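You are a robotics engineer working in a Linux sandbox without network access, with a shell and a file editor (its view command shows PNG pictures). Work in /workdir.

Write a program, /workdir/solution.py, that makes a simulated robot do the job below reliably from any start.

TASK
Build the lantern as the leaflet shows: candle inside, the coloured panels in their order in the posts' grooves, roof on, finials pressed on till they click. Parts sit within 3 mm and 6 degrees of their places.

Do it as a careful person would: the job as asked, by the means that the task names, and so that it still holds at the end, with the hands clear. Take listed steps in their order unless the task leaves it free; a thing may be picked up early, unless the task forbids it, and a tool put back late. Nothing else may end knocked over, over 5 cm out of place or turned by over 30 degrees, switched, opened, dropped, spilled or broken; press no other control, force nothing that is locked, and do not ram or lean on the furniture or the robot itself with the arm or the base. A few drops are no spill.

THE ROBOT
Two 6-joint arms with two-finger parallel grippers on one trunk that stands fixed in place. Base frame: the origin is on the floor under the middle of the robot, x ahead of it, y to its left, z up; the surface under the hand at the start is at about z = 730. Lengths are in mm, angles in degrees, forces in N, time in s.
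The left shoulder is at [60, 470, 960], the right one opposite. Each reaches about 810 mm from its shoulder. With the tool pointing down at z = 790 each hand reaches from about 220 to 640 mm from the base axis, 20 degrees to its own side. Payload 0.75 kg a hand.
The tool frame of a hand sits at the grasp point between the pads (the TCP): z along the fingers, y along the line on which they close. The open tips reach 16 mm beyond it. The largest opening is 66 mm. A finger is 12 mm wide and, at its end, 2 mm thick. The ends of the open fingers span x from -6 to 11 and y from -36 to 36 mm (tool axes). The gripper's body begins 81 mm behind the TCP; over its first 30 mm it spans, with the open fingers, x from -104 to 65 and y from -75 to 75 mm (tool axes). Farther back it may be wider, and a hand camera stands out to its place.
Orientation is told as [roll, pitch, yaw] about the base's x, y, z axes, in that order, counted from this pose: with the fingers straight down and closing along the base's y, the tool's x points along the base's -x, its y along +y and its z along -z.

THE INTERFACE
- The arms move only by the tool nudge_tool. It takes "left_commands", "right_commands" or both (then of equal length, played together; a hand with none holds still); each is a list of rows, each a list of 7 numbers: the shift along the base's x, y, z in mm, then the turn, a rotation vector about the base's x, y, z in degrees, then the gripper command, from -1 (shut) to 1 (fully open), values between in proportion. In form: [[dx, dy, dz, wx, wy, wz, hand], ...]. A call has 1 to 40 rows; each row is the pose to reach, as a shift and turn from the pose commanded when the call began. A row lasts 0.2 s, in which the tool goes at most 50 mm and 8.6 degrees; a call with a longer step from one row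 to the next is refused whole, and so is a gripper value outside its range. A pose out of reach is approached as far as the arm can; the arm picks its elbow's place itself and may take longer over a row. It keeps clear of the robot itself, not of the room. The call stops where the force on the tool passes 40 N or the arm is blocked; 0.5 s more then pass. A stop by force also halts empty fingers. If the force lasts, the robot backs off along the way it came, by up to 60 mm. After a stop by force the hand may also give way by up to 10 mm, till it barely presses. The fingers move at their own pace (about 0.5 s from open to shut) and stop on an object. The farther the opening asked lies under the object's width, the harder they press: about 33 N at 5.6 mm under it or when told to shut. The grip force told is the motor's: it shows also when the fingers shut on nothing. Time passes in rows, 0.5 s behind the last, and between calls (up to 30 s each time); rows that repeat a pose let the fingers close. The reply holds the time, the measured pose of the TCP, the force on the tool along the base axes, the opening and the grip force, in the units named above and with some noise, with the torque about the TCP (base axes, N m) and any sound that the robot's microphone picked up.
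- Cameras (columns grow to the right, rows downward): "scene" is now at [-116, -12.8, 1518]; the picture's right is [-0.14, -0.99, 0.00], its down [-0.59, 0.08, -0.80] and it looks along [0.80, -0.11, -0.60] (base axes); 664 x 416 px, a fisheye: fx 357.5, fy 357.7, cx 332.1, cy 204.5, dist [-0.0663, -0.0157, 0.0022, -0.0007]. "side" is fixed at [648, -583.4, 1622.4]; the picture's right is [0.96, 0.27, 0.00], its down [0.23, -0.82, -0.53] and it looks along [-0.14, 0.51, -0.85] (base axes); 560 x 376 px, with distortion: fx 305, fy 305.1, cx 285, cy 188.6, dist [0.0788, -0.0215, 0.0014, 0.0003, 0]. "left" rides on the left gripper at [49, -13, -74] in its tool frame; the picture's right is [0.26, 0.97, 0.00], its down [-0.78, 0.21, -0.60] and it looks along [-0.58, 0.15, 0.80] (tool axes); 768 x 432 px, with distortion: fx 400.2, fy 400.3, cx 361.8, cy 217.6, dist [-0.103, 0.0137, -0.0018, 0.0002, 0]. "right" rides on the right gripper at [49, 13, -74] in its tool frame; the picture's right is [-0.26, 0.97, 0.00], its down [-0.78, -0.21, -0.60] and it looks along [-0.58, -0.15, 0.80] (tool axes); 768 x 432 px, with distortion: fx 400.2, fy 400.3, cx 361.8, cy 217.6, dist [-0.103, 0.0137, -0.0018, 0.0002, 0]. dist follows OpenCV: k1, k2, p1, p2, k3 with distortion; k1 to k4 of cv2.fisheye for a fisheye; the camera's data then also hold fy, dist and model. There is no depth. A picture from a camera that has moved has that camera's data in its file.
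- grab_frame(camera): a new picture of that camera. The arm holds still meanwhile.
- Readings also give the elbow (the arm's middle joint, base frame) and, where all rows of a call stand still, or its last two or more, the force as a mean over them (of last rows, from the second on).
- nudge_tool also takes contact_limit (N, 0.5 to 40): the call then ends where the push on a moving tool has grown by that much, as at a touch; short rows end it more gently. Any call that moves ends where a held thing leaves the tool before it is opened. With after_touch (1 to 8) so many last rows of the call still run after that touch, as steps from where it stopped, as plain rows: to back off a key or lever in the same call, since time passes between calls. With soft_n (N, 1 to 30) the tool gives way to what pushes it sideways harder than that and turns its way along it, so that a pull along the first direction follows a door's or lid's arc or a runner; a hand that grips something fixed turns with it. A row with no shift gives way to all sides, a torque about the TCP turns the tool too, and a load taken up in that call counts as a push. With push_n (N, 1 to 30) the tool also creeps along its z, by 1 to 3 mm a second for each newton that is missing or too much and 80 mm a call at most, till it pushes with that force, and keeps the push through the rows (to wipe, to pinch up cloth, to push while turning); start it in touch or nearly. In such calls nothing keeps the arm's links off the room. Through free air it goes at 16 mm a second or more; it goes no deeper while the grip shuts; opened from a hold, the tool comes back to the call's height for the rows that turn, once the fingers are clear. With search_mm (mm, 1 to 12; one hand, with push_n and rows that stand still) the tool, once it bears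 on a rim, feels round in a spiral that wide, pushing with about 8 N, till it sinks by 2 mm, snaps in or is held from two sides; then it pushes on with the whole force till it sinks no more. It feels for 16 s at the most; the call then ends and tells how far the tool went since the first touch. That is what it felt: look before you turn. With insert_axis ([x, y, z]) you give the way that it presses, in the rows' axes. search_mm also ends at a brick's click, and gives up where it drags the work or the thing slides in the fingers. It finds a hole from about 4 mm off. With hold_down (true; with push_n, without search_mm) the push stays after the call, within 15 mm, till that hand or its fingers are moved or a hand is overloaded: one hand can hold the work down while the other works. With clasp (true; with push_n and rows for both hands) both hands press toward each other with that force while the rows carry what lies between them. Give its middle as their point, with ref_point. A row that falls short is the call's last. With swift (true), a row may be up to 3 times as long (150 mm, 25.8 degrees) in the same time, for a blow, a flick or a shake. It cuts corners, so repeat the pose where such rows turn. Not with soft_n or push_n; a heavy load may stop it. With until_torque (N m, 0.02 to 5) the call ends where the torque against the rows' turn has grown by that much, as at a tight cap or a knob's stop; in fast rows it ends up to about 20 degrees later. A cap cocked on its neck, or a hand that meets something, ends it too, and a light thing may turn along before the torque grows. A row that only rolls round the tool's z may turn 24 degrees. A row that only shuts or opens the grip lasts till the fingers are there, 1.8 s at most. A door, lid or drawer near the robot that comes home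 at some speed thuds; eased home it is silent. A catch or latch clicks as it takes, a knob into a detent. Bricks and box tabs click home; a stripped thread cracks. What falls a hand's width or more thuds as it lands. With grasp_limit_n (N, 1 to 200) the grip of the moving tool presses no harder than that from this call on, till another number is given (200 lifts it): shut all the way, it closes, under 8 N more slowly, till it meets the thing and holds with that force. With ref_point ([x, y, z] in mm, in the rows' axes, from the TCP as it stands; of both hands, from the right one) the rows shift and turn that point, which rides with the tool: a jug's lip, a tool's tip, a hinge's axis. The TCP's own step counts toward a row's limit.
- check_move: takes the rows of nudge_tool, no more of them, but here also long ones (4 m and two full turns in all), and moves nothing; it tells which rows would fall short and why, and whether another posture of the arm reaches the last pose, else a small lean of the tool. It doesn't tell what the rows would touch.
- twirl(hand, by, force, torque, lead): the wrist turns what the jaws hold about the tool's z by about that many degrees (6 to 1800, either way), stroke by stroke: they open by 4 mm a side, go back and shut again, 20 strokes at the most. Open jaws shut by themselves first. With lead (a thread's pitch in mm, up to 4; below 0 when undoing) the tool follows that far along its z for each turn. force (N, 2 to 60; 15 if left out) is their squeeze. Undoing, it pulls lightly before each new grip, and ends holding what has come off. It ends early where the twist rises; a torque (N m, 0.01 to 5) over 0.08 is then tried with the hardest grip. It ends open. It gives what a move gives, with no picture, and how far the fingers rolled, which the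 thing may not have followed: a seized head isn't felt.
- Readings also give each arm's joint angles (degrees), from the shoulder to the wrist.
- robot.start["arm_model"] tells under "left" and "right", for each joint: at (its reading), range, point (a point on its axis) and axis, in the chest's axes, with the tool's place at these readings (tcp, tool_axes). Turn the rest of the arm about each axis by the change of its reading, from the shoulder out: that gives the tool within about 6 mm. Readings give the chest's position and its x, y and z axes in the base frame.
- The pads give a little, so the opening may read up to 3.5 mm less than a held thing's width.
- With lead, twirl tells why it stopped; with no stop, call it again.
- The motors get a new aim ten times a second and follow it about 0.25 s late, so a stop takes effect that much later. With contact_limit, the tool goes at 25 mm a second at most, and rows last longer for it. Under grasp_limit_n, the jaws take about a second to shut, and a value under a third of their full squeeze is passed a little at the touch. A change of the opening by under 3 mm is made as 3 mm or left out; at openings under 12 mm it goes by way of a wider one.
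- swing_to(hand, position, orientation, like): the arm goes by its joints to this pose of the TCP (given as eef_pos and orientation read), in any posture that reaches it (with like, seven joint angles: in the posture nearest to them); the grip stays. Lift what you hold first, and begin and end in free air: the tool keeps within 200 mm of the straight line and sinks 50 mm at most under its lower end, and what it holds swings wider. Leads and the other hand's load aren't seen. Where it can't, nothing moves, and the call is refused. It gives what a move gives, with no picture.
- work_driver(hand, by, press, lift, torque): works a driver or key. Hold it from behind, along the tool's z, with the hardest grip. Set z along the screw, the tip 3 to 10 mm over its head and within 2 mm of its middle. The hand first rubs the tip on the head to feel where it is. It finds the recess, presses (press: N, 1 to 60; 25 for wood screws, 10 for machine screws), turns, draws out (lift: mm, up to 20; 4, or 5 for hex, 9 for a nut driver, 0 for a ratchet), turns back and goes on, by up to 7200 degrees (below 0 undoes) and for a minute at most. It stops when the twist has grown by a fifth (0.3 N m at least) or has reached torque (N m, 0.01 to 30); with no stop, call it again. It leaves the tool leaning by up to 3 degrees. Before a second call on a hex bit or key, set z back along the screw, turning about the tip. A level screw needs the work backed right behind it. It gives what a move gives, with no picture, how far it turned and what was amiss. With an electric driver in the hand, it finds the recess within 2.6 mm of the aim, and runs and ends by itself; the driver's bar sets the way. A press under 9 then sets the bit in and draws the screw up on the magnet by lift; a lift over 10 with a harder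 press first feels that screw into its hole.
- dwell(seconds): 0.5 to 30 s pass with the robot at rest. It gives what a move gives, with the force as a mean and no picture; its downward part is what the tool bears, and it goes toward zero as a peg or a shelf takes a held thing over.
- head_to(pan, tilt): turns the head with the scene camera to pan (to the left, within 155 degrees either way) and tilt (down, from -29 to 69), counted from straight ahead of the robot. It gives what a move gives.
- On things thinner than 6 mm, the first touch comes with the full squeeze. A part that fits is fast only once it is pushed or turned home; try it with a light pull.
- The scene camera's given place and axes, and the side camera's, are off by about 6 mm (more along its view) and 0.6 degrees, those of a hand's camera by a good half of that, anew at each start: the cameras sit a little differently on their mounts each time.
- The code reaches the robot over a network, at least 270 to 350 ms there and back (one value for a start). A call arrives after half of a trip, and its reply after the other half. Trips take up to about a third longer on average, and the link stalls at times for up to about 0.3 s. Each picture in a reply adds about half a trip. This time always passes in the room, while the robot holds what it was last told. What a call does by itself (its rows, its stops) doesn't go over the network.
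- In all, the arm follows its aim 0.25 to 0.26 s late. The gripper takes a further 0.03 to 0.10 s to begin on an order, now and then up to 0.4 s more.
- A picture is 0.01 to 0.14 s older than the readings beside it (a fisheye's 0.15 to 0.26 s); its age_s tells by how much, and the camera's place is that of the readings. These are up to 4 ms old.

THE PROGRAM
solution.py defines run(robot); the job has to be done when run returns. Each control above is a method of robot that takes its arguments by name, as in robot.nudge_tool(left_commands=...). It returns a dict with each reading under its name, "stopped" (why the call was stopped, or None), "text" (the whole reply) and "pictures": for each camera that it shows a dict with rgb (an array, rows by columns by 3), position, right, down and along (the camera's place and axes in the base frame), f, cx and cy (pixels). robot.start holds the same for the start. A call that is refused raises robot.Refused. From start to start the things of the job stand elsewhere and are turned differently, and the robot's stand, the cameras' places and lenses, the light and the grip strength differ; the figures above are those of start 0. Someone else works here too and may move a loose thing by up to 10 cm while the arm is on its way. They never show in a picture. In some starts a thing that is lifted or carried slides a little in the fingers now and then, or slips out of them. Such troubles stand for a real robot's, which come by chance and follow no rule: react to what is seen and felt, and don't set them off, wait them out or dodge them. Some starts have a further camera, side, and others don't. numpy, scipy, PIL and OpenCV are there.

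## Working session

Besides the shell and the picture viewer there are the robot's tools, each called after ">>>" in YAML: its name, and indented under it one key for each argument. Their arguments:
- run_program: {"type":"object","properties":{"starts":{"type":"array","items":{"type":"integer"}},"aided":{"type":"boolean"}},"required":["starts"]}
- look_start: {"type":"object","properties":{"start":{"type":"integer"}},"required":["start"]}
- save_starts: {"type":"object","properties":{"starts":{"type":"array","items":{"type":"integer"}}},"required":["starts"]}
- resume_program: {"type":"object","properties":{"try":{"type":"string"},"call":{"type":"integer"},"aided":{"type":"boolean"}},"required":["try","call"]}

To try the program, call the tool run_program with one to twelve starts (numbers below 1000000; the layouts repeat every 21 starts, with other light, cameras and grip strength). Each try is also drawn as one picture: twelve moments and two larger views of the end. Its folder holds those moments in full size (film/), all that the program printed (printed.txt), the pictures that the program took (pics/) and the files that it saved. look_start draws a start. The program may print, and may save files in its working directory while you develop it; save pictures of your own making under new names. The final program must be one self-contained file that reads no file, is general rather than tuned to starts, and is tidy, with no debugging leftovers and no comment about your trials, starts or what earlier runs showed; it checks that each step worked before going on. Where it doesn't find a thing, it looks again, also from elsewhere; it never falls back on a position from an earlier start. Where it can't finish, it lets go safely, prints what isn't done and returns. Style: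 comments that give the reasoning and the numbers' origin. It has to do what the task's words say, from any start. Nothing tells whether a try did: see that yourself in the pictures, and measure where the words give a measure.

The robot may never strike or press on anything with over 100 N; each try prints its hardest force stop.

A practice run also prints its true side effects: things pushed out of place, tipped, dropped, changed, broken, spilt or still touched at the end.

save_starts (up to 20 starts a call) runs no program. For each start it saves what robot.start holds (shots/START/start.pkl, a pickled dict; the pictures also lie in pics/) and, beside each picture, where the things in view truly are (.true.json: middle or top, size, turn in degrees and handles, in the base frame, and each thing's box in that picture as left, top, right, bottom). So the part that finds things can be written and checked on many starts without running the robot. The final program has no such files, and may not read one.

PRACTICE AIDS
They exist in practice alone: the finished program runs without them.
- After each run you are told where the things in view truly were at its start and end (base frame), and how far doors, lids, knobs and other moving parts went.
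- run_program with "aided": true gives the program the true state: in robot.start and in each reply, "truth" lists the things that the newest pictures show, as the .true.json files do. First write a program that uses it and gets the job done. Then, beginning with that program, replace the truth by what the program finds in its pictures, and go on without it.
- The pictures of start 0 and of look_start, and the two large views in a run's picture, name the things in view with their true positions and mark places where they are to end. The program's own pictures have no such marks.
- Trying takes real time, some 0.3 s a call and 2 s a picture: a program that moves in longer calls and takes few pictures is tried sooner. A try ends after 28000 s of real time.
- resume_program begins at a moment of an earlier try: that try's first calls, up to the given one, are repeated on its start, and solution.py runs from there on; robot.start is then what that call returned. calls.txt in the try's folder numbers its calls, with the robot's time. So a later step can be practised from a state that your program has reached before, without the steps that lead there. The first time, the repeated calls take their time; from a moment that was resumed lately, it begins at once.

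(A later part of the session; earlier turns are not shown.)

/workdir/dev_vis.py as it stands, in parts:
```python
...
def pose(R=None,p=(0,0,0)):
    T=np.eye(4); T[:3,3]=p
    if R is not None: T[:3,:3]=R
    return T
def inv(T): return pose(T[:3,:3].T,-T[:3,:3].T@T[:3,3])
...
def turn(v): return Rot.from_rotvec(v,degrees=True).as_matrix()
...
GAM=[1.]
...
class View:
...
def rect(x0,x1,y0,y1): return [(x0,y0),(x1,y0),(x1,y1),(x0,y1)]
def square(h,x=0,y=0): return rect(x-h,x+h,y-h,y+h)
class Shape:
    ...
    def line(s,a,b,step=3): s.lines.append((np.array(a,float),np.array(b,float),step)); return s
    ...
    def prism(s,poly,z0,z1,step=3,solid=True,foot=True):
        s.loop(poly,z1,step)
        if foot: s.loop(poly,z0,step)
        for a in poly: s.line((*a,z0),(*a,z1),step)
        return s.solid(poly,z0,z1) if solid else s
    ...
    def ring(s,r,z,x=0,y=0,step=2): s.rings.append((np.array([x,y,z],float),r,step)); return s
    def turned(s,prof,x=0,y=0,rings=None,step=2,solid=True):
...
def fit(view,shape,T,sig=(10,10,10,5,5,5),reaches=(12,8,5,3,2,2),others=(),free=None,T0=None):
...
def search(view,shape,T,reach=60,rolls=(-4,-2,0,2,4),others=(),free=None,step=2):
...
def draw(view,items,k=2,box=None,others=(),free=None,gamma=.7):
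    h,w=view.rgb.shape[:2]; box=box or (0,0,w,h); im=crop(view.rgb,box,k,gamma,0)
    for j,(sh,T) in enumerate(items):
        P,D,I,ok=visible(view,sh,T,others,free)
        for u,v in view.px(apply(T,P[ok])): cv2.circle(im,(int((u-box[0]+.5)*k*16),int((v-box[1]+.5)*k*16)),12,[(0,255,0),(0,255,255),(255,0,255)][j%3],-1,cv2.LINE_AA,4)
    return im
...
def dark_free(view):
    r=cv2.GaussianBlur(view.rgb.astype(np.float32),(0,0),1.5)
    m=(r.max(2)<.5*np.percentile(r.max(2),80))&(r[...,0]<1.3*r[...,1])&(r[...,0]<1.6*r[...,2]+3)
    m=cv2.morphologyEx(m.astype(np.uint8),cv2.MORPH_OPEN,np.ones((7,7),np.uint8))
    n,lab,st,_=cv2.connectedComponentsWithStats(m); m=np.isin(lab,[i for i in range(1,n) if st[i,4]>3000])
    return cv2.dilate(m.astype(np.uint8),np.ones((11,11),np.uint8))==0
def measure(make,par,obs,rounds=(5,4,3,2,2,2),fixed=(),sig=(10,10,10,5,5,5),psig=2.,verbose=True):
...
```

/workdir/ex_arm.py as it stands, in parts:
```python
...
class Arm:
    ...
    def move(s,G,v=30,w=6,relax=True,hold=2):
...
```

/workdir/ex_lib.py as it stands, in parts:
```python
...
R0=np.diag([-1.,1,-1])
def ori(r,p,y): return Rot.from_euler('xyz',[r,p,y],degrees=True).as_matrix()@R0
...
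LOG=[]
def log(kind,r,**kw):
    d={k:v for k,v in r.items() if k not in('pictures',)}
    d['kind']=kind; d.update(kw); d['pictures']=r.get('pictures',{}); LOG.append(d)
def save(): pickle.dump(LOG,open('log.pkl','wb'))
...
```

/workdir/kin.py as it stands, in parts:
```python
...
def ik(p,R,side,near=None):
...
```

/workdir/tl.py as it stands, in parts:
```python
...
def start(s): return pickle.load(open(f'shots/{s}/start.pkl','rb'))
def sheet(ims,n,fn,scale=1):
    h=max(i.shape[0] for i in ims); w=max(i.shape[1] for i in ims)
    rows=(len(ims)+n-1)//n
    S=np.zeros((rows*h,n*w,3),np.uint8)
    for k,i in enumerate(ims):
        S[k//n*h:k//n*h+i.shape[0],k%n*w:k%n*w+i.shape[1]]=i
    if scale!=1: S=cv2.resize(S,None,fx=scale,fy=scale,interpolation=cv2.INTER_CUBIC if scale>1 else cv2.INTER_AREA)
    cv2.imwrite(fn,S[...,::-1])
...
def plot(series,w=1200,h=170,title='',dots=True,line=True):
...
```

View /workdir/v/a.png

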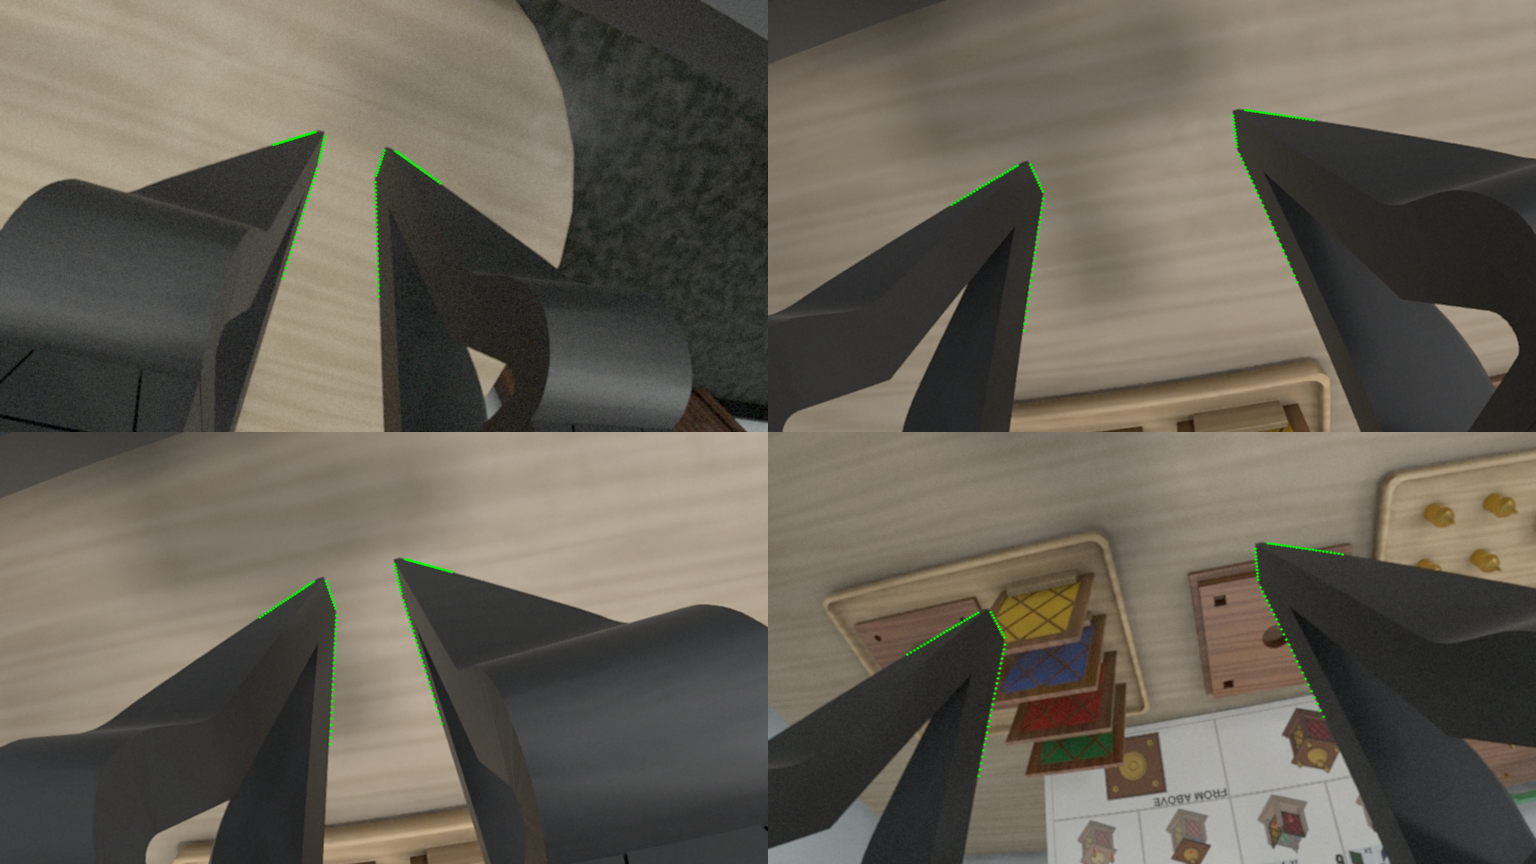

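```bash
cd /workdir
cat ex_main.py; cat > q.py <<'E'
from tl import *
from dev_vis import *
from kin import *
np.set_printoptions(suppress=True,linewidth=200,precision=2)
st=start(0)
for j in st['arm_model']['left']['joints'] if 'joints' in st['arm_model']['left'] else st['arm_model']['left'].items(): print(j)
L=[l for l in pickle.load(open('runs/007_start20/log.pkl','rb')) if l['kind']=='go']
print(len(L),L[0].keys())
E
python3 q.py
```

```text
def run(robot):
    np.set_printoptions(suppress=True,linewidth=200,precision=1)
    log('start',robot.start)
    L=Arm(robot,'left'); R=Arm(robot,'right'); rng=np.random.default_rng(0)
    at=lambda p,yaw,lean:pose(turn([0,0,yaw])@turn([0,-lean,0])@R0,p)
    L.move(at((330,330,1000),0,0))
    R.move(at((330,-20,950),20,10)); R.centre[:]=0
    G=at((330,-20,850),20,10); R.move(G); R.centre[:]=0
    q0=R.ik(G); amp=np.array([.8,2,1.5,.8,1,.8]); c=np.array([0,0,-.7,0,.3,0])
    def to(q,n=1,tag=''):
        R.send([R.fk(q)]*n); LOG[-1].update(tag=tag,qc=q.copy())
    for f in np.r_[np.linspace(0,1,11),np.linspace(1,-1,21)[1:],np.linspace(-1,1,21)[1:],np.linspace(1,-1,21)[1:]]: to(q0+c+amp*f,1,'tri')
    for k in range(24):
        q=R.ik(R.read()); sg=rng.choice([-1,1],6); 
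        to(q+c+sg*(PLAY+rng.uniform(-.2,.6,6)),1,'step'); qc=LOG[-1]['qc']
        to(qc,1,'hold'); to(qc,1,'hold2'); to(R.ik(R.read())+c,1,'relax')
    save()
('at', [44.74, 24.11, 0.0, 74.19, -0.03, 82.49, 44.72])
('range', [[-175.0, 175.0], [-104.0, 70.0], [0.0, 0.0], [2.0, 178.0], [-175.0, 175.0], [-105.0, 126.0], [-175.0, 175.0]])
('point', [[60.0, 470.0, -48.0], [60.0, 470.0, 0.0], [60.0, 470.0, 0.0], [185.6, 345.5, 249.5], [326.2, 206.2, 220.7], [396.5, 136.5, 206.2], [395.5, 137.6, 101.5]])
('axis', [[0.0, 0.0, -1.0], [0.7039, 0.7103, 0.0], [0.0, 0.0, 0.0], [0.7039, 0.7103, 0.0], [-0.7028, 0.6966, 0.1443], [0.704, 0.7102, 0.0005], [0.0095, -0.0101, 0.9999]])
('slides', [False, False, False, False, False, False, False])
('tcp', [394.7, 138.5, 6.5])
('tool_axes', [[-1.0, -0.0005, 0.0087], [-0.0004, 0.9999, 0.0101], [-0.0087, 0.0101, -0.9999]])
170 dict_keys(['stopped', 'text', 'time', 'left_eef_pos', 'left_orientation', 'left_contact_force', 'left_wrist_torque', 'left_opening', 'left_finger_force', 'left_joint angles', 'left_elbow', 'right_eef_pos', 'right_orientation', 'right_contact_force', 'right_wrist_torque', 'right_opening', 'right_finger_force', 'right_joint angles', 'right_elbow', "left joints allow a turn about the tool's z of", 'chest position', 'chest axes', 'head pan, tilt', 'kind', 'side', 'cmds', 'before', 'pictures', 'goal', 'Q', 'lag', 'centre', 'err'])
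```

```bash
cd /workdir && cat > q.py <<'E'
from tl import *
from dev_vis import *
from kin import *
np.set_printoptions(suppress=True,linewidth=200,precision=2)
ims=[]
for s in (20,7):
    L=[l for l in pickle.load(open(f'runs/007_start{s}/log.pkl','rb')) if l['kind']=='go' and l.get('tag')=='tri']
    Q=np.array([ik(np.array(l['right_eef_pos']),ori(*l['right_orientation']),'right') for l in L]); C=np.array([l['qc'] for l in L])
    for j in range(6): ims.append(plot([(C[:,j]-C[0,j],Q[:,j]-C[0,j])],w=480,h=260,title=f's{s} j{j+1}'))
sheet(ims,3,'v/a.png')
E
python3 q.py
```

```text
(no output)
```

View /workdir/v/a.png

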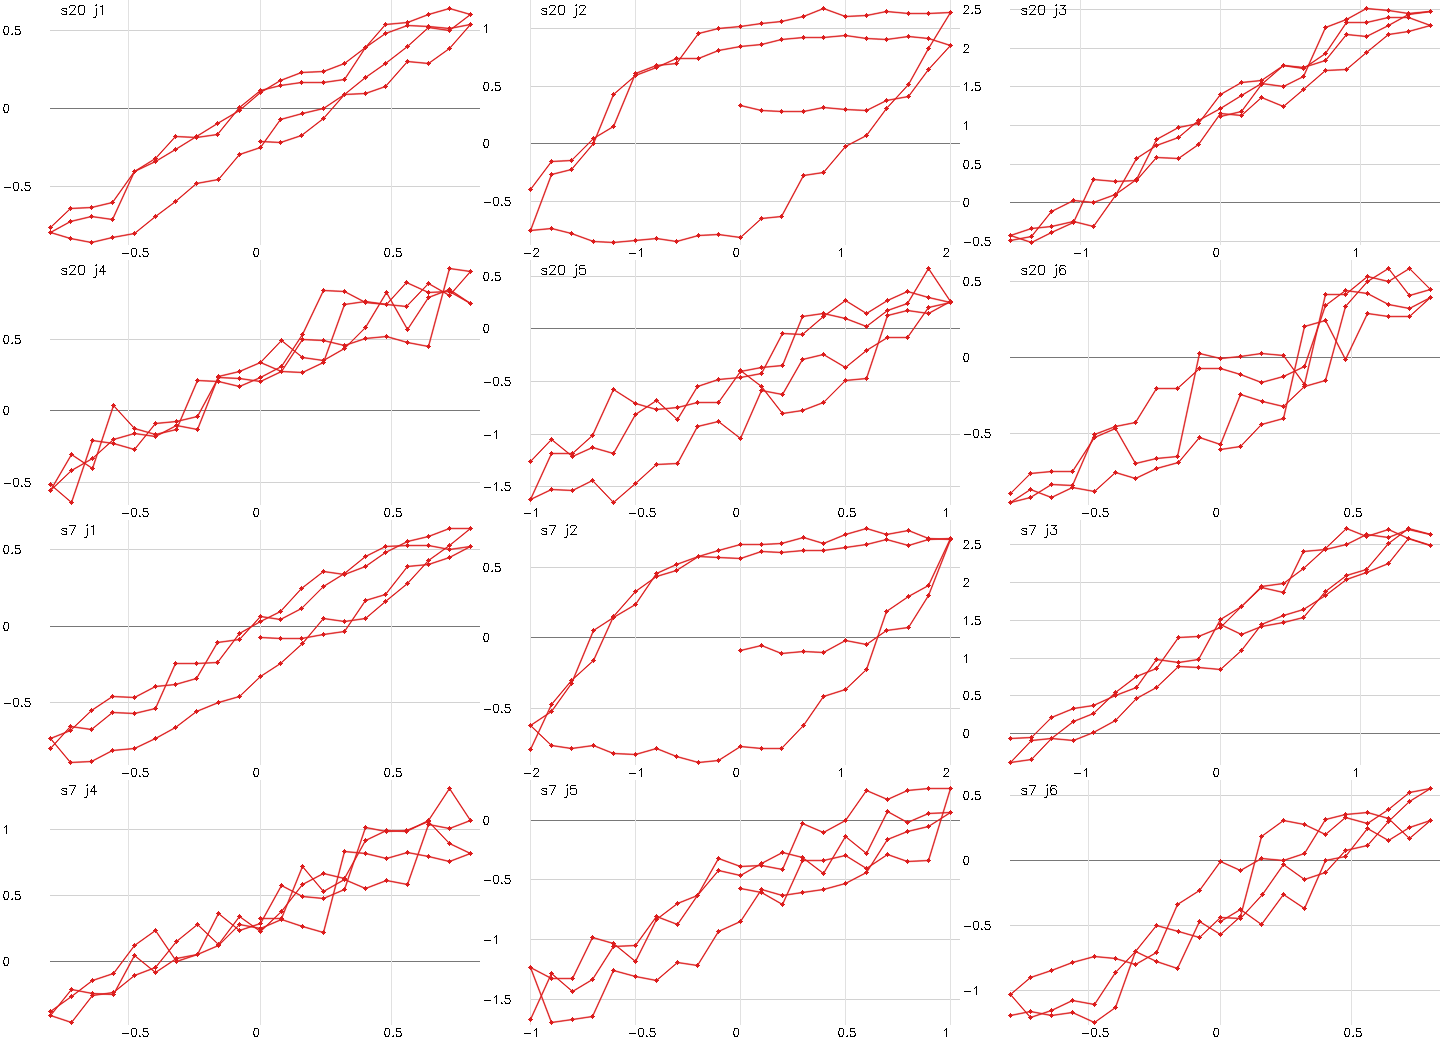

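```bash
cd /workdir && cat > q.py <<'E'
from tl import *
from dev_vis import *
from kin import *
np.set_printoptions(suppress=True,linewidth=200,precision=2)
for s in (20,7):
    L=[l for l in pickle.load(open(f'runs/007_start{s}/log.pkl','rb')) if l['kind']=='go' and l.get('tag')=='tri']
    Q=np.array([ik(np.array(l['right_eef_pos']),ori(*l['right_orientation']),'right') for l in L]); C=np.array([l['qc'] for l in L])
    J=np.array([l['right_joint angles'] for l in L])[:,[0,1,3,4,5,6]]; print('joint reading - ik',(J-Q).std(0))
    X=np.array([l['right_eef_pos']+l['right_orientation'] for l in L])
    ok=[k for k in range(1,len(L)-1) if k not in(10,30,50)]
    for A in(Q,X):
        D=(A[2:]-2*A[1:-1]+A[:-2])[np.array(ok)-1]/6**.5; print(D.std(0)); print(np.corrcoef(D.T))
print(L[5]['text'])
E
python3 q.py
```

```text
joint reading - ik [0.04 0.04 0.06 0.04 0.05 0.05]
[0.04 0.06 0.1  0.1  0.12 0.11]
[[ 1.    0.11 -0.2  -0.62  0.2   0.58]
 [ 0.11  1.   -0.29  0.04  0.52 -0.02]
 [-0.2  -0.29  1.    0.02 -0.65 -0.27]
 [-0.62  0.04  0.02  1.    0.03 -0.42]
 [ 0.2   0.52 -0.65  0.03  1.    0.2 ]
 [ 0.58 -0.02 -0.27 -0.42  0.2   1.  ]]
[0.33 0.42 0.63 0.11 0.11 0.1 ]
[[ 1.    0.39  0.53  0.3  -0.68  0.05]
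 [ 0.39  1.    0.74  0.64 -0.62 -0.27]
 [ 0.53  0.74  1.    0.52 -0.65 -0.29]
 [ 0.3   0.64  0.52  1.   -0.33 -0.38]
 [-0.68 -0.62 -0.65 -0.33  1.   -0.07]
 [ 0.05 -0.27 -0.29 -0.38 -0.07  1.  ]]
joint reading - ik [0.03 0.04 0.06 0.04 0.05 0.05]
[0.04 0.05 0.09 0.11 0.11 0.09]
[[ 1.    0.18 -0.09 -0.57  0.19  0.75]
 [ 0.18  1.   -0.38 -0.01  0.49  0.07]
 [-0.09 -0.38  1.   -0.1  -0.45 -0.04]
 [-0.57 -0.01 -0.1   1.    0.09 -0.68]
 [ 0.19  0.49 -0.45  0.09  1.    0.05]
 [ 0.75  0.07 -0.04 -0.68  0.05  1.  ]]
[0.37 0.45 0.5  0.11 0.11 0.06]
[[ 1.    0.35  0.5   0.34 -0.68  0.04]
 [ 0.35  1.    0.73  0.69 -0.59 -0.26]
 [ 0.5   0.73  1.    0.57 -0.57 -0.24]
 [ 0.34  0.69  0.57  1.   -0.3  -0.39]
 [-0.68 -0.59 -0.57 -0.3   1.   -0.06]
 [ 0.04 -0.26 -0.24 -0.39 -0.06  1.  ]]
time: 14.4
left_eef_pos: [329.8, 330.0, 1003.3]
left_orientation: [-0.7, 0.0, 0.2]
left_contact_force: [-0.1, -0.7, -1.1]
left_wrist_torque: [0.0, -0.02, -0.03]
left_opening: 65.9
left_finger_force: 0.0
left_joint angles: [27.0, -9.4, 0.0, 111.5, 0.6, 77.6, 27.0]
left_elbow: [68.1, 465.9, 1266.1]
right_eef_pos: [324.1, -24.3, 843.9]
right_orientation: [-0.4, -8.8, 20.0]
right_contact_force: [0.5, -0.3, 1.0]
right_wrist_torque: [-0.08, -0.02, 0.01]
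right_opening: 65.9
right_finger_force: 0.1
right_joint angles: [61.7, 35.8, 0.0, 79.3, -7.1, 58.8, 45.0]
right_elbow: [166.1, -273.2, 1168.0]
right joints allow a turn about the tool's z of: [130.0, -220.0]
chest position: [0.0, 0.2, 959.9]
chest axes: [[1.0, 0.0, 0.0], [0.0, 1.0, 0.0], [0.0, 0.0, 1.0]]
head pan, tilt: [-17.7, 30.2]
```

```bash
cd /workdir && cat > ex_main.py <<'E'
def run(robot):
    np.set_printoptions(suppress=True,linewidth=200,precision=1)
    L=Arm(robot,'left'); R=Arm(robot,'right')
    at=lambda p,yaw,lean:pose(turn([0,0,yaw])@turn([0,-lean,0])@R0,p)
    L.move(at((330,330,1000),0,0))
    R.move(at((330,-20,1000),20,10)); R.move(at((330,-20,960),20,10),relax=False)
    def n(tag,rows,**kw):
        r=robot.nudge_tool(right_commands=[list(x)+[0]*(6-len(x))+[1] for x in rows],**kw); log('go',r,tag=tag)
    for k in range(12): n('zero',[[0,0,0]])
    for k in range(12): n('.01',[[0,0,-.01]])
    for k in range(12): n('.1',[[0,0,-.1]])
    for k in range(12): n('1',[[0,0,-1]])
    for k in range(12): n('1hold',[[0,0,-1]]*4)
    for k in range(12): n('1slow',[[0,0,-.25*j] for j in range(1,5)])
    for k in range(12): n('1lim',[[0,0,-1]],contact_limit=30)
    for k in range(12): n('3',[[0,0,-3]])
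    n('up',[[0,0,40],[0,0,80],[0,0,120],[0,0,100]])
    for k in range(4): n('push',[[0,0,0]],push_n=1,insert_axis=[0,0,-1]); print(LOG[-1]['text'][:200]); 
    save()
E
(cat ex_lib.py dev_vis.py; grep -v ex_lib kin.py; cat ex_arm.py ex_main.py) > solution.py
```

```text
(no output)
```

>>> run_program:
  starts: [7]
  aided: true

```text
start 7: the program ran to its end; ended at 126 s after 104 calls; force stops 0; side effects: none; picture: runs/008_start7/film.png
truly, at the start (base frame, mm): lantern base middle [554.0, -115.0, 741.0], turned -83.0 degrees; candle holder middle [484.0, 352.0, 745.0], turned -100.0 degrees; battery candle middle [382.0, 223.0, 748.0], turned 177.0 degrees; grooved post middle [593.0, 253.0, 812.0], turned -90.0 degrees; red panel middle [566.0, -281.0, 792.0], turned -89.0 degrees; grooved post middle [593.0, 193.0, 812.0], turned 0.0 degrees; yellow panel middle [478.0, -283.0, 792.0], turned -89.0 degrees; grooved post middle [593.0, 133.0, 812.0], turned 0.0 degrees; green panel middle [610.0, -281.0, 792.0], turned -89.0 degrees; grooved post middle [593.0, 73.0, 812.0], turned -90.0 degrees; blue panel middle [522.0, -282.0, 792.0], turned -89.0 degrees; domed roof middle [548.0, -422.0, 766.0], turned -89.0 degrees; brass finial middle [473.0, 123.0, 751.0], turned -90.0 degrees; brass finial middle [473.0, 68.0, 751.0], turned -90.0 degrees; brass finial middle [525.0, 123.0, 751.0], turned -90.0 degrees; brass finial middle [525.0, 68.0, 751.0], turned -90.0 degrees
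truly, at the end (base frame, mm): lantern base middle [554.0, -115.0, 741.0], turned -83.0 degrees; candle holder middle [484.0, 352.0, 745.0], turned -100.0 degrees; battery candle middle [382.0, 223.0, 748.0], turned 177.0 degrees; grooved post middle [593.0, 253.0, 812.0], turned -90.0 degrees; red panel middle [566.0, -281.0, 792.0], turned -89.0 degrees; grooved post middle [593.0, 193.0, 812.0], turned 0.0 degrees; yellow panel middle [478.0, -283.0, 792.0], turned -89.0 degrees; grooved post middle [593.0, 133.0, 812.0], turned 0.0 degrees; green panel middle [610.0, -281.0, 792.0], turned -89.0 degrees; grooved post middle [593.0, 73.0, 812.0], turned -90.0 degrees; blue panel middle [522.0, -282.0, 792.0], turned -89.0 degrees; domed roof middle [548.0, -422.0, 766.0], turned -89.0 degrees; brass finial middle [473.0, 123.0, 751.0], turned -90.0 degrees; brass finial middle [473.0, 68.0, 751.0], turned -90.0 degrees; brass finial middle [525.0, 123.0, 751.0], turned -90.0 degrees; brass finial middle [525.0, 68.0, 751.0], turned -90.0 degrees
time: 123.0
left_eef_pos: [329.2, 330.0, 1003.0]
left_orientation: [-0.8, 0.0, 0.2]
left_contact_force: [0.5, 0.0, -0.2]
left_wrist_torque: [0.03, 0.01, 0.04]
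left_opening: 65.9
left_finger_force: 0.1
time: 124.0
left_eef_pos: [329.2, 330.0, 1003.0]
left_orientation: [-0.8, 0.0, 0.2]
left_contact_force: [-0.1, -0.3, -0.4]
left_wrist_torque: [0.0, 0.02, -0.01]
left_opening: 65.9
left_finger_force: 0
time: 125.1
left_eef_pos: [329.2, 330.0, 1003.0]
left_orientation: [-0.8, 0.0, 0.2]
left_contact_force: [0.4, -0.3, 0.0]
left_wrist_torque: [-0.03, 0.01, 0.03]
left_opening: 65.9
left_finger_force: 0.
time: 126.1
left_eef_pos: [329.2, 330.0, 1003.0]
left_orientation: [-0.8, 0.0, 0.2]
left_contact_force: [0.3, 0.0, -0.7]
left_wrist_torque: [-0.03, 0.07, 0.03]
left_opening: 65.9
left_finger_force: 0.
```

```bash
cd /workdir && cat > q.py <<'E'
from tl import *
np.set_printoptions(suppress=True,linewidth=200,precision=2)
L=[l for l in pickle.load(open(f'runs/008_start7/log.pkl','rb')) if l.get('tag')]
X=np.array([l['right_eef_pos']+l['right_orientation'] for l in L]); t=np.array([l['time'] for l in L])
for tag in dict.fromkeys(l['tag'] for l in L):
    i=[k for k,l in enumerate(L) if l['tag']==tag and k]
    D=X[i]-X[np.array(i)-1]; print(tag,'dt',np.mean(t[i]-t[np.array(i)-1]).round(2),'mean',D.mean(0),'sd',D.std(0)/2**.5)
print(X[-5:])
sheet([plot([X[:96,j]-(np.linspace(0,0,96)) for j in js],w=1200,h=200) for js in([0],[1],[3],[4])],1,'v/a.png')
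E
python3 q.py
```

```text
zero dt 1.03 mean [-0.06 -0.05 -0.22 -0.02  0.01  0.01] sd [0.05 0.11 0.09 0.03 0.02 0.02]
.01 dt 1.03 mean [-0.03  0.02 -0.09 -0.01  0.01  0.01] sd [0.03 0.04 0.03 0.02 0.02 0.02]
.1 dt 1.03 mean [ 0.02  0.01 -0.12  0.    0.    0.  ] sd [0.03 0.03 0.05 0.   0.   0.  ]
1 dt 1.03 mean [ 0.06  0.07 -0.67  0.02 -0.03  0.  ] sd [0.1  0.12 0.26 0.03 0.03 0.  ]
1hold dt 1.63 mean [-0.02 -0.02 -0.88  0.01  0.   -0.01] sd [0.13 0.28 0.45 0.03 0.04 0.03]
1slow dt 1.62 mean [ 0.03 -0.03 -0.95  0.01 -0.01 -0.01] sd [0.1  0.07 0.18 0.03 0.03 0.02]
1lim dt 1.02 mean [ 0.    0.01 -0.9   0.   -0.01  0.  ] sd [0.07 0.08 0.25 0.   0.02 0.04]
3 dt 1.02 mean [-0.01 -0.02 -3.13 -0.01  0.01  0.01] sd [0.15 0.21 0.27 0.03 0.03 0.05]
up dt 1.7 mean [ 0.1  0.2 85.1 -1.3  1.4  0.1] sd [0. 0. 0. 0. 0. 0.]
push dt 1.02 mean [-0.08 -0.2  -0.7  -0.03  0.02  0.03] sd [0.06 0.12 0.5  0.03 0.03 0.03]
[[328.2 -21.7 955.5  -1.4  -8.4  20.5]
 [328.  -22.2 954.3  -1.4  -8.4  20.6]
 [328.  -22.3 954.3  -1.4  -8.4  20.6]
 [327.9 -22.4 952.7  -1.5  -8.3  20.6]
 [327.9 -22.5 952.7  -1.5  -8.3  20.6]]
```

View /workdir/v/a.png

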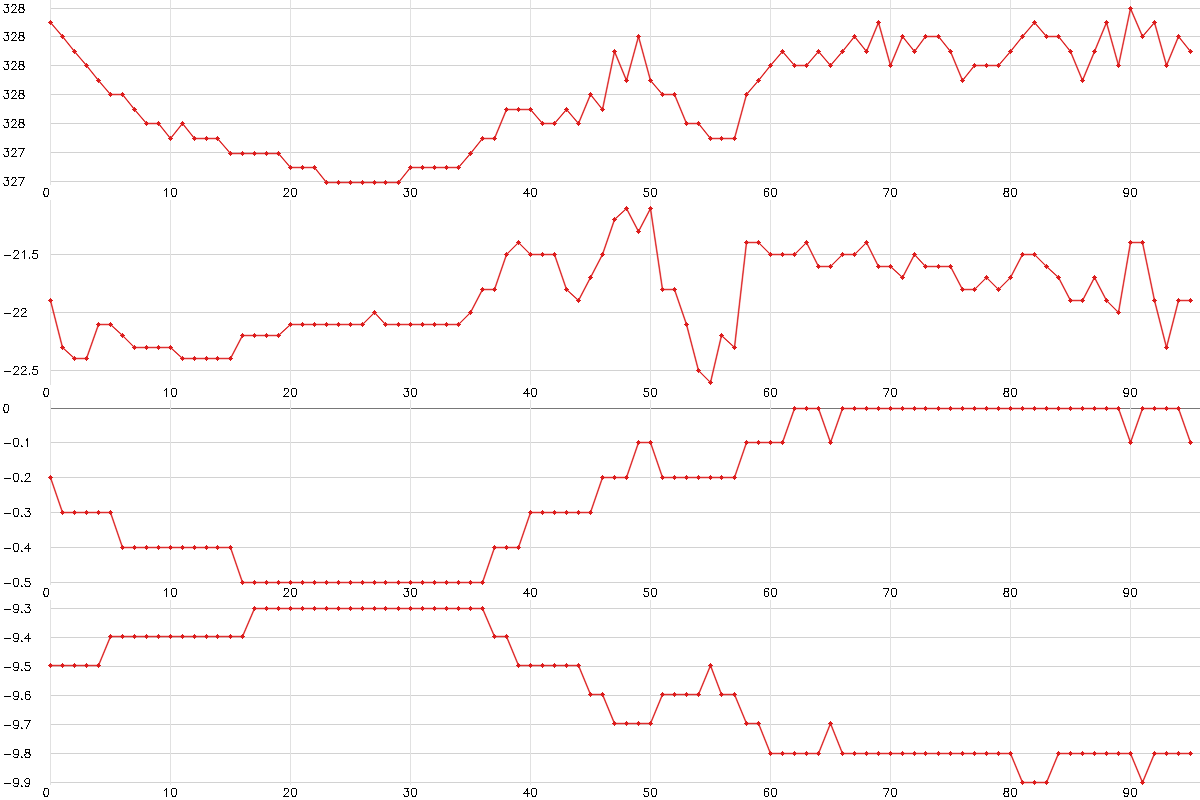

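```bash
cd /workdir && cat > ex_main.py <<'E'
def run(robot):
    np.set_printoptions(suppress=True,linewidth=200,precision=1)
    L=Arm(robot,'left'); R=Arm(robot,'right')
    at=lambda p,yaw,lean:pose(turn([0,0,yaw])@turn([0,-lean,0])@R0,p)
    L.move(at((330,330,1000),0,0))
    R.move(at((330,-20,1000),20,10)); R.move(at((330,-20,960),20,10),relax=False)
    def n(tag,rows,**kw):
        r=robot.nudge_tool(right_commands=[list(x)+[0]*(6-len(x))+[1] for x in rows],**kw); log('go',r,tag=tag)
    for k in range(14): n('1+.001',[[0,0,-1,0,.001,0]])
    for k in range(14): n('1+.03',[[0,0,-1,0,.03,0]])
    for k in range(14): n('ry.1',[[0,0,0,0,.1,0]])
    for k in range(14): n('ry.3',[[0,0,0,0,.3,0]])
    for k in range(14): n('ry.3slow',[[0,0,0,0,.1*j,0] for j in(1,2,3)])
    for k in range(14): n('ry.3hold',[[0,0,0,0,.3,0]]*3)
    for k in range(14): n('x.5',[[.5,0,0]])
    for k in range(14): n('x-.5',[[-.5,0,0]])
    for k in range(14): n('y.5',[[0,.5,0]])
    for k in range(14): n('y-.5',[[0,-.5,0]])
    for k in range(14): n('y2',[[0,2,0]])
    for k in range(14): n('z2',[[0,0,2]])
    save()
E
(cat ex_lib.py dev_vis.py; grep -v ex_lib kin.py; cat ex_arm.py ex_main.py) > solution.py
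```

```text
(no output)
```

>>> run_program:
  starts: [7]
  aided: true

```text
start 7: the program ran to its end; ended at 192 s after 171 calls; force stops 0; side effects: none; picture: runs/009_start7/film.png
truly, at the start (base frame, mm): lantern base middle [554.0, -115.0, 741.0], turned -83.0 degrees; candle holder middle [484.0, 352.0, 745.0], turned -100.0 degrees; battery candle middle [382.0, 223.0, 748.0], turned 177.0 degrees; grooved post middle [593.0, 253.0, 812.0], turned -90.0 degrees; red panel middle [566.0, -281.0, 792.0], turned -89.0 degrees; grooved post middle [593.0, 193.0, 812.0], turned 0.0 degrees; yellow panel middle [478.0, -283.0, 792.0], turned -89.0 degrees; grooved post middle [593.0, 133.0, 812.0], turned 0.0 degrees; green panel middle [610.0, -281.0, 792.0], turned -89.0 degrees; grooved post middle [593.0, 73.0, 812.0], turned -90.0 degrees; blue panel middle [522.0, -282.0, 792.0], turned -89.0 degrees; domed roof middle [548.0, -422.0, 766.0], turned -89.0 degrees; brass finial middle [473.0, 123.0, 751.0], turned -90.0 degrees; brass finial middle [473.0, 68.0, 751.0], turned -90.0 degrees; brass finial middle [525.0, 123.0, 751.0], turned -90.0 degrees; brass finial middle [525.0, 68.0, 751.0], turned -90.0 degrees
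truly, at the end (base frame, mm): lantern base middle [554.0, -115.0, 741.0], turned -83.0 degrees; candle holder middle [484.0, 352.0, 745.0], turned -100.0 degrees; battery candle middle [382.0, 223.0, 748.0], turned 177.0 degrees; grooved post middle [593.0, 253.0, 812.0], turned -90.0 degrees; red panel middle [566.0, -281.0, 792.0], turned -89.0 degrees; grooved post middle [593.0, 193.0, 812.0], turned 0.0 degrees; yellow panel middle [478.0, -283.0, 792.0], turned -89.0 degrees; grooved post middle [593.0, 133.0, 812.0], turned 0.0 degrees; green panel middle [610.0, -281.0, 792.0], turned -89.0 degrees; grooved post middle [593.0, 73.0, 812.0], turned -90.0 degrees; blue panel middle [522.0, -282.0, 792.0], turned -89.0 degrees; domed roof middle [548.0, -422.0, 766.0], turned -89.0 degrees; brass finial middle [473.0, 123.0, 751.0], turned -90.0 degrees; brass finial middle [473.0, 68.0, 751.0], turned -90.0 degrees; brass finial middle [525.0, 123.0, 751.0], turned -90.0 degrees; brass finial middle [525.0, 68.0, 751.0], turned -90.0 degrees
```

```bash
cd /workdir && cat > q.py <<'E'
from tl import *
np.set_printoptions(suppress=True,linewidth=200,precision=2)
L=[l for l in pickle.load(open(f'runs/009_start7/log.pkl','rb')) if l.get('tag')]
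X=np.array([l['right_eef_pos']+l['right_orientation'] for l in L]); t=np.array([l['time'] for l in L])
for tag in dict.fromkeys(l['tag'] for l in L):
    i=[k for k,l in enumerate(L) if l['tag']==tag and k]
    D=X[i]-X[np.array(i)-1]; print(tag,'mean',D.mean(0),'sd',D.std(0)/2**.5)
sheet([plot([X[:,j]-X[0,j] for j in js],w=1200,h=250) for js in([0,1],[3,4,5])],1,'v/a.png')
E
python3 q.py
```

```text
1+.001 mean [ 0.    0.01 -0.8   0.02 -0.02  0.  ] sd [0.08 0.11 0.24 0.03 0.04 0.03]
1+.03 mean [ 0.   -0.02 -1.05 -0.04  0.04  0.  ] sd [0.18 0.23 0.72 0.06 0.07 0.04]
ry.1 mean [-0.05 -0.01 -0.21  0.05  0.08 -0.01] sd [0.24 0.27 0.12 0.12 0.1  0.03]
ry.3 mean [-0.07 -0.03 -0.06  0.11  0.29 -0.02] sd [0.32 0.23 0.22 0.13 0.18 0.05]
ry.3slow mean [ 0.04  0.    0.01  0.08  0.28 -0.02] sd [0.22 0.36 0.23 0.22 0.11 0.04]
ry.3hold mean [-0.06  0.01 -0.03  0.13  0.29  0.  ] sd [0.19 0.31 0.15 0.23 0.1  0.  ]
x.5 mean [ 0.49  0.   -0.01  0.    0.01  0.  ] sd [0.28 0.26 0.26 0.03 0.04 0.  ]
x-.5 mean [-0.22 -0.07 -0.33 -0.03  0.04  0.  ] sd [0.23 0.17 0.35 0.04 0.06 0.03]
y.5 mean [-0.07  0.48  0.36  0.03 -0.04  0.  ] sd [0.23 0.25 0.43 0.04 0.06 0.  ]
y-.5 mean [-0.16 -0.36 -0.67 -0.05  0.06  0.  ] sd [0.17 0.27 0.47 0.05 0.06 0.  ]
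y2 mean [ 0.16  1.86  0.65  0.06 -0.06  0.  ] sd [0.34 0.47 0.98 0.08 0.09 0.  ]
z2 mean [-0.04  0.1   1.91 -0.01  0.01  0.01] sd [0.22 0.27 0.81 0.06 0.08 0.02]
```

View /workdir/v/a.png

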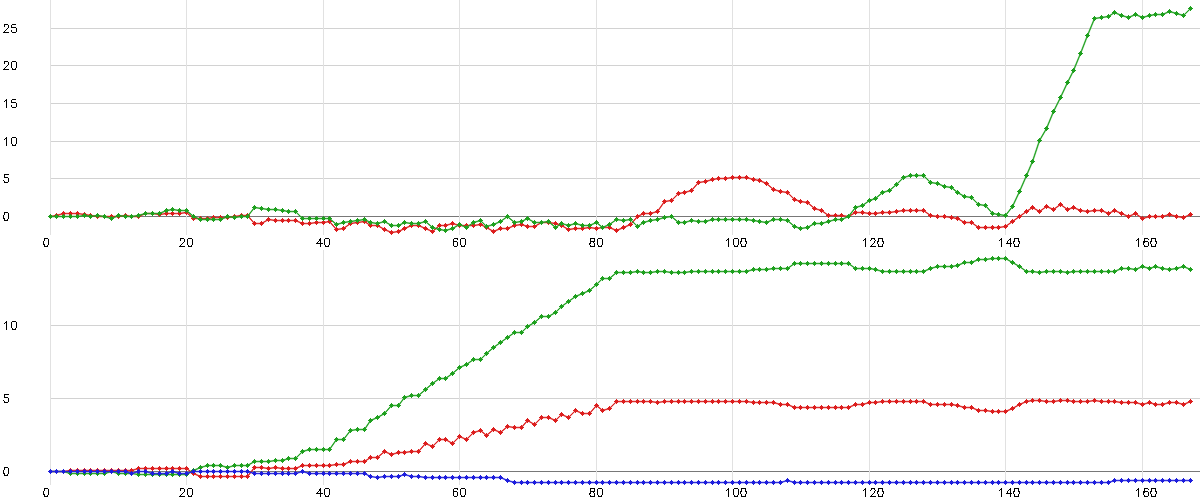

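```bash
cd /workdir && cat > q.py <<'E'
from tl import *
from ex_lib import *
np.set_printoptions(suppress=True,linewidth=220,precision=2)
L=[l for l in pickle.load(open(f'runs/009_start7/log.pkl','rb')) if l.get('tag')]
X=np.array([l['right_eef_pos'] for l in L]); R=[ori(*l['right_orientation']) for l in L]
W=np.array([[0,0,0]]+[Rot.from_matrix(b@a.T).as_rotvec(degrees=True) for a,b in zip(R,R[1:])])
for tag,j in(('x.5',0),('x-.5',0),('y.5',1),('y-.5',1),('y2',1),('z2',2)):
    i=np.array([k for k,l in enumerate(L) if l['tag']==tag]); print(tag,(X[i]-X[i-1])[:,j])
for tag in('1+.03','ry.1','ry.3','ry.3slow','ry.3hold'):
    i=np.array([k for k,l in enumerate(L) if l['tag']==tag]); print(tag); print(W[i].T.round(1))
E
python3 q.py
```

```text
x.5 [0.4 0.4 1.  0.4 0.1 0.2 1.3 0.2 0.9 0.1 0.3 1.1 0.1 0.3]
x-.5 [ 0.1  0.   0.1  0.   0.  -0.2 -0.1 -0.4 -0.9 -0.2 -0.1 -1.  -0.2 -0.2]
y.5 [0.5 0.  0.3 0.2 0.1 0.4 1.2 0.2 0.7 0.2 0.8 0.3 0.8 1. ]
y-.5 [ 0.2  0.   0.  -0.9 -0.2 -0.3 -0.2 -0.6 -0.6 -0.1 -1.  -0.1 -1.  -0.2]
y2 [-0.1  1.2  2.   2.1  1.9  2.8  1.6  2.2  1.9  2.   1.6  2.2  2.5  2.2]
z2 [0.1 2.9 2.4 0.2 1.  2.9 1.2 2.6 1.1 1.9 3.1 1.8 1.3 4.3]
1+.03
[[ 0.   0.   0.   0.  -0.   0.   0.  -0.4 -0.3 -0.   0.   0.   0.  -0. ]
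 [ 0.  -0.   0.   0.   0.  -0.   0.   0.2  0.1  0.1  0.   0.  -0.1  0.1]
 [ 0.  -0.1  0.   0.   0.1 -0.1  0.   0.  -0.   0.   0.   0.  -0.   0. ]]
ry.1
[[ 0.   0.   0.5  0.  -0.1  0.1 -0.1 -0.   0.   0.  -0.   0.   0.   0. ]
 [ 0.   0.   0.5  0.  -0.   0.1 -0.   0.1  0.   0.5  0.1  0.   0.   0. ]
 [ 0.   0.  -0.   0.  -0.   0.  -0.   0.   0.   0.1 -0.1  0.   0.   0. ]]
ry.3
[[-0.1  0.  -0.  -0.   0.   0.1 -0.1  0.3 -0.4  0.1 -0.2  0.1  0.   0.3]
 [ 0.7  0.   0.6  0.1  0.   0.7  0.2  0.4  0.4  0.   0.6  0.1  0.   0.5]
 [ 0.   0.   0.   0.   0.  -0.2 -0.1  0.1 -0.   0.   0.1 -0.1  0.  -0.1]]
ry.3slow
[[-0.3  0.3  0.  -0.4  0.3 -0.3  0.3  0.1 -0.4  0.2 -0.3  0.2 -0.2  0. ]
 [ 0.3  0.5  0.   0.2  0.5  0.1  0.5  0.   0.3  0.5  0.2  0.5  0.2  0. ]
 [-0.   0.   0.  -0.   0.  -0.   0.   0.  -0.   0.  -0.  -0.2 -0.1  0. ]]
ry.3hold
[[ 0.3 -0.4  0.3  0.  -0.3  0.2 -0.3  0.3 -0.3 -0.1  0.3 -0.4  0.1  0.3]
 [ 0.5  0.2  0.5  0.   0.2  0.5  0.2  0.5  0.1  0.2  0.5  0.3  0.   0.5]
 [-0.   0.  -0.   0.   0.  -0.   0.  -0.   0.  -0.  -0.   0.  -0.  -0. ]]
```

```bash
cd /workdir
cat > m_right.py <<'E'
from tl import *
from dev_vis import *
import dev_vis,inspect
dev_vis.GAM[0]=2.2
np.set_printoptions(suppress=True,linewidth=200,precision=1)
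L=pickle.load(open(f'runs/005_start21/log.pkl','rb')); PL=[l for l in L if l['kind']=='pic']
P=[list(l['pictures'].values())[0] for l in PL]
def roof(a=69,t=8,c=50.2,h=4.3,r0=33,z0=11,r1=34,z1=17,r2=29,z2=31,r3=20,z3=40,r4=7,z4=44,nr=6,kz=48,kr=10,top=60):
    S=Shape().prism(square(a),0,t,4)
    for x in(-c,c):
        for y in(-c,c): S.ring(h,t,x,y,1.5)
    S.turned([(r0,t),(r1,z1),(r2,z2),(r3,z3),(r4,z4)],rings=(0,)).turned([(nr,z4),(nr,kz)],rings=(),step=1).turned([(kr,kz),(kr,top)],step=1.5)
    return S
def panel(w=45,t=2,h=113,fw=11,ft=13,fb=13):
    S=Shape().prism(rect(-w,w,-t,t),0,h,3)
    for y in(-t,t):
        for a,b in(((-w+fw,y,fb),(-w+fw,y,h-ft)),((w-fw,y,fb),(w-fw,y,h-ft)),((-w+fw,y,h-ft),(w-fw,y,h-ft))): S.line(a,b)
    return S
if __name__=='__main__':
    print([t for t in PL[31]['truth']])
    par={k:v.default for k,v in inspect.signature(roof).parameters.items()}; sh=roof(**par); obs=[]
    t=[t for t in PL[33]['truth'] if 'roof' in t['name']][0]; B=pose(turn([0,0,t['yaw']]),(*t['centre'][:2],736))
    for k in (33,34,35,36):
        v=View(P[k]); free=dark_free(v); sc,T=search(v,sh,inv(v.T)@B,60,free=free); T,q,H=fit(v,sh,T,free=free,sig=(20,20,20,8,8,8),reaches=(16,12,8,5,3,2,2)); print(k,sc,q); obs.append([v,T,free])
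    par=measure(roof,par,obs,fixed=['a','z0','z1','z2','z3','z4'],rounds=(8,6,5,4,3,2,2),psig=4)
    sheet([draw(o[0],[(roof(**par),o[1])],1.8,box=(130,0,620,300),free=o[2])[::-1,::-1] for o in (obs[1],obs[3])],2,'v/a.png')
    E=obs[0][0].T@obs[0][1]@inv(B)
    par={k:v.default for k,v in inspect.signature(panel).parameters.items()}; sh=panel(**par); obs=[]
    t=[t for t in PL[31]['truth'] if 'yellow' in t['name']][0]; B=pose(turn([0,0,t['yaw']]),(*t['centre'][:2],736))
    for k in (31,32,37,38):
        v=View(P[k]); free=dark_free(v); sc,T=search(v,sh,inv(v.T)@E@B,60,free=free); T,q,H=fit(v,sh,T,free=free,sig=(20,20,20,8,8,8),reaches=(16,12,8,5,3,2,2)); print(k,sc,q); obs.append([v,T,free])
    par=measure(panel,par,obs,fixed=['h','fb'],rounds=(8,6,5,4,3,2,2),psig=2)
    sheet([draw(o[0],[(panel(**par),o[1])],1.2,free=o[2])[::-1,::-1] for o in obs],2,'v/b.png')
E
python3 m_right.py
```

```text
[{'name': 'lantern base', 'centre': [564.0, -75.0, 741.0], 'size': [148.0, 148.0, 22.0], 'yaw': -90.0, 'tilt': 0, 'foot_top_z': [730.0, 752.0]}, {'name': 'candle holder', 'centre': [550.0, 255.0, 751.0], 'size': [48.0, 48.0, 31.0], 'yaw': -89.0, 'tilt': 0, 'foot_top_z': [736.0, 767.0]}, {'name': 'battery candle', 'centre': [498.0, 193.0, 754.0], 'size': [38.0, 38.0, 36.0], 'yaw': -90.0, 'tilt': 0, 'foot_top_z': [736.0, 772.0]}, {'name': 'grooved post', 'centre': [593.0, 253.0, 812.0], 'size': [18.0, 18.0, 147.0], 'yaw': -90.0, 'tilt': 0, 'foot_top_z': [739.0, 886.0]}, {'name': 'red panel', 'centre': [558.0, -277.0, 792.0], 'size': [90.0, 4.0, 113.0], 'yaw': -90.0, 'tilt': 2, 'foot_top_z': [736.0, 849.0]}, {'name': 'grooved post', 'centre': [593.0, 193.0, 812.0], 'size': [18.0, 18.0, 147.0], 'yaw': 0.0, 'tilt': 0, 'foot_top_z': [739.0, 886.0]}, {'name': 'yellow panel', 'centre':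 [470.0, -277.0, 792.0], 'size': [90.0, 4.0, 113.0], 'yaw': -90.0, 'tilt': 2, 'foot_top_z': [736.0, 849.0]}, {'name': 'grooved post', 'centre': [593.0, 133.0, 812.0], 'size': [18.0, 18.0, 147.0], 'yaw': 0.0, 'tilt': 0, 'foot_top_z': [739.0, 886.0]}, {'name': 'green panel', 'centre': [602.0, -277.0, 792.0], 'size': [90.0, 4.0, 113.0], 'yaw': -90.0, 'tilt': 2, 'foot_top_z': [736.0, 849.0]}, {'name': 'grooved post', 'centre': [593.0, 73.0, 812.0], 'size': [18.0, 18.0, 147.0], 'yaw': -90.0, 'tilt': 0, 'foot_top_z': [739.0, 886.0]}, {'name': 'blue panel', 'centre': [514.0, -277.0, 792.0], 'size': [90.0, 4.0, 113.0], 'yaw': -90.0, 'tilt': 2, 'foot_top_z': [736.0, 849.0]}, {'name': 'domed roof', 'centre': [538.0, -417.0, 766.0], 'size': [138.0, 138.0, 60.0], 'yaw': -90.0, 'tilt': 0, 'foot_top_z': [736.0, 796.0]}, {'name': 'brass finial', 'centre': [473.0, 123.0, 751.0], 'size': [18.0, 18.0, 31.0], 'yaw': -90.0, 'tilt': 0, 'foot_top_z': [736.0, 767.0]}, {'name': 'brass finial', 'centre': [473.0, 68.0, 751.0], 'size': [18.0, 18.0, 31.0], 'yaw': -90.0, 'tilt': 0, 'foot_top_z': [736.0, 767.0]}, {'name': 'brass finial', 'centre': [525.0, 123.0, 751.0], 'size': [18.0, 18.0, 31.0], 'yaw': -90.0, 'tilt': 0, 'foot_top_z': [736.0, 767.0]}, {'name': 'brass finial', 'centre': [525.0, 68.0, 751.0], 'size': [18.0, 18.0, 31.0], 'yaw': -90.0, 'tilt': 0, 'foot_top_z': [736.0, 767.0]}]
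33 0.5181632 0.7184986595174263
34 0.3864104 0.6790830945558739
35 0.39049315 0.6695156695156695
36 0.52695066 0.7020648967551623
{'a': 69.0, 't': 7.65, 'c': 50.05, 'h': 4.0, 'r0': 33.67, 'z0': 11.0, 'r1': 36.72, 'z1': 17.0, 'r2': 27.48, 'z2': 31.0, 'r3': 18.03, 'z3': 40.0, 'r4': 9.74, 'z4': 44.0, 'nr': 7.17, 'kz': 47.86, 'kr': 10.97, 'top': 58.67} med res 0.16
31 0.5104184 0.5853658536585366
32 0.54382056 0.575107296137339
37 0.49588034 0.5105633802816901
38 0.4473753 0.5933014354066986
{'w': 42.42, 't': 1.82, 'h': 113.0, 'fw': 10.61, 'ft': 10.23, 'fb': 13.0} med res 0.27
```

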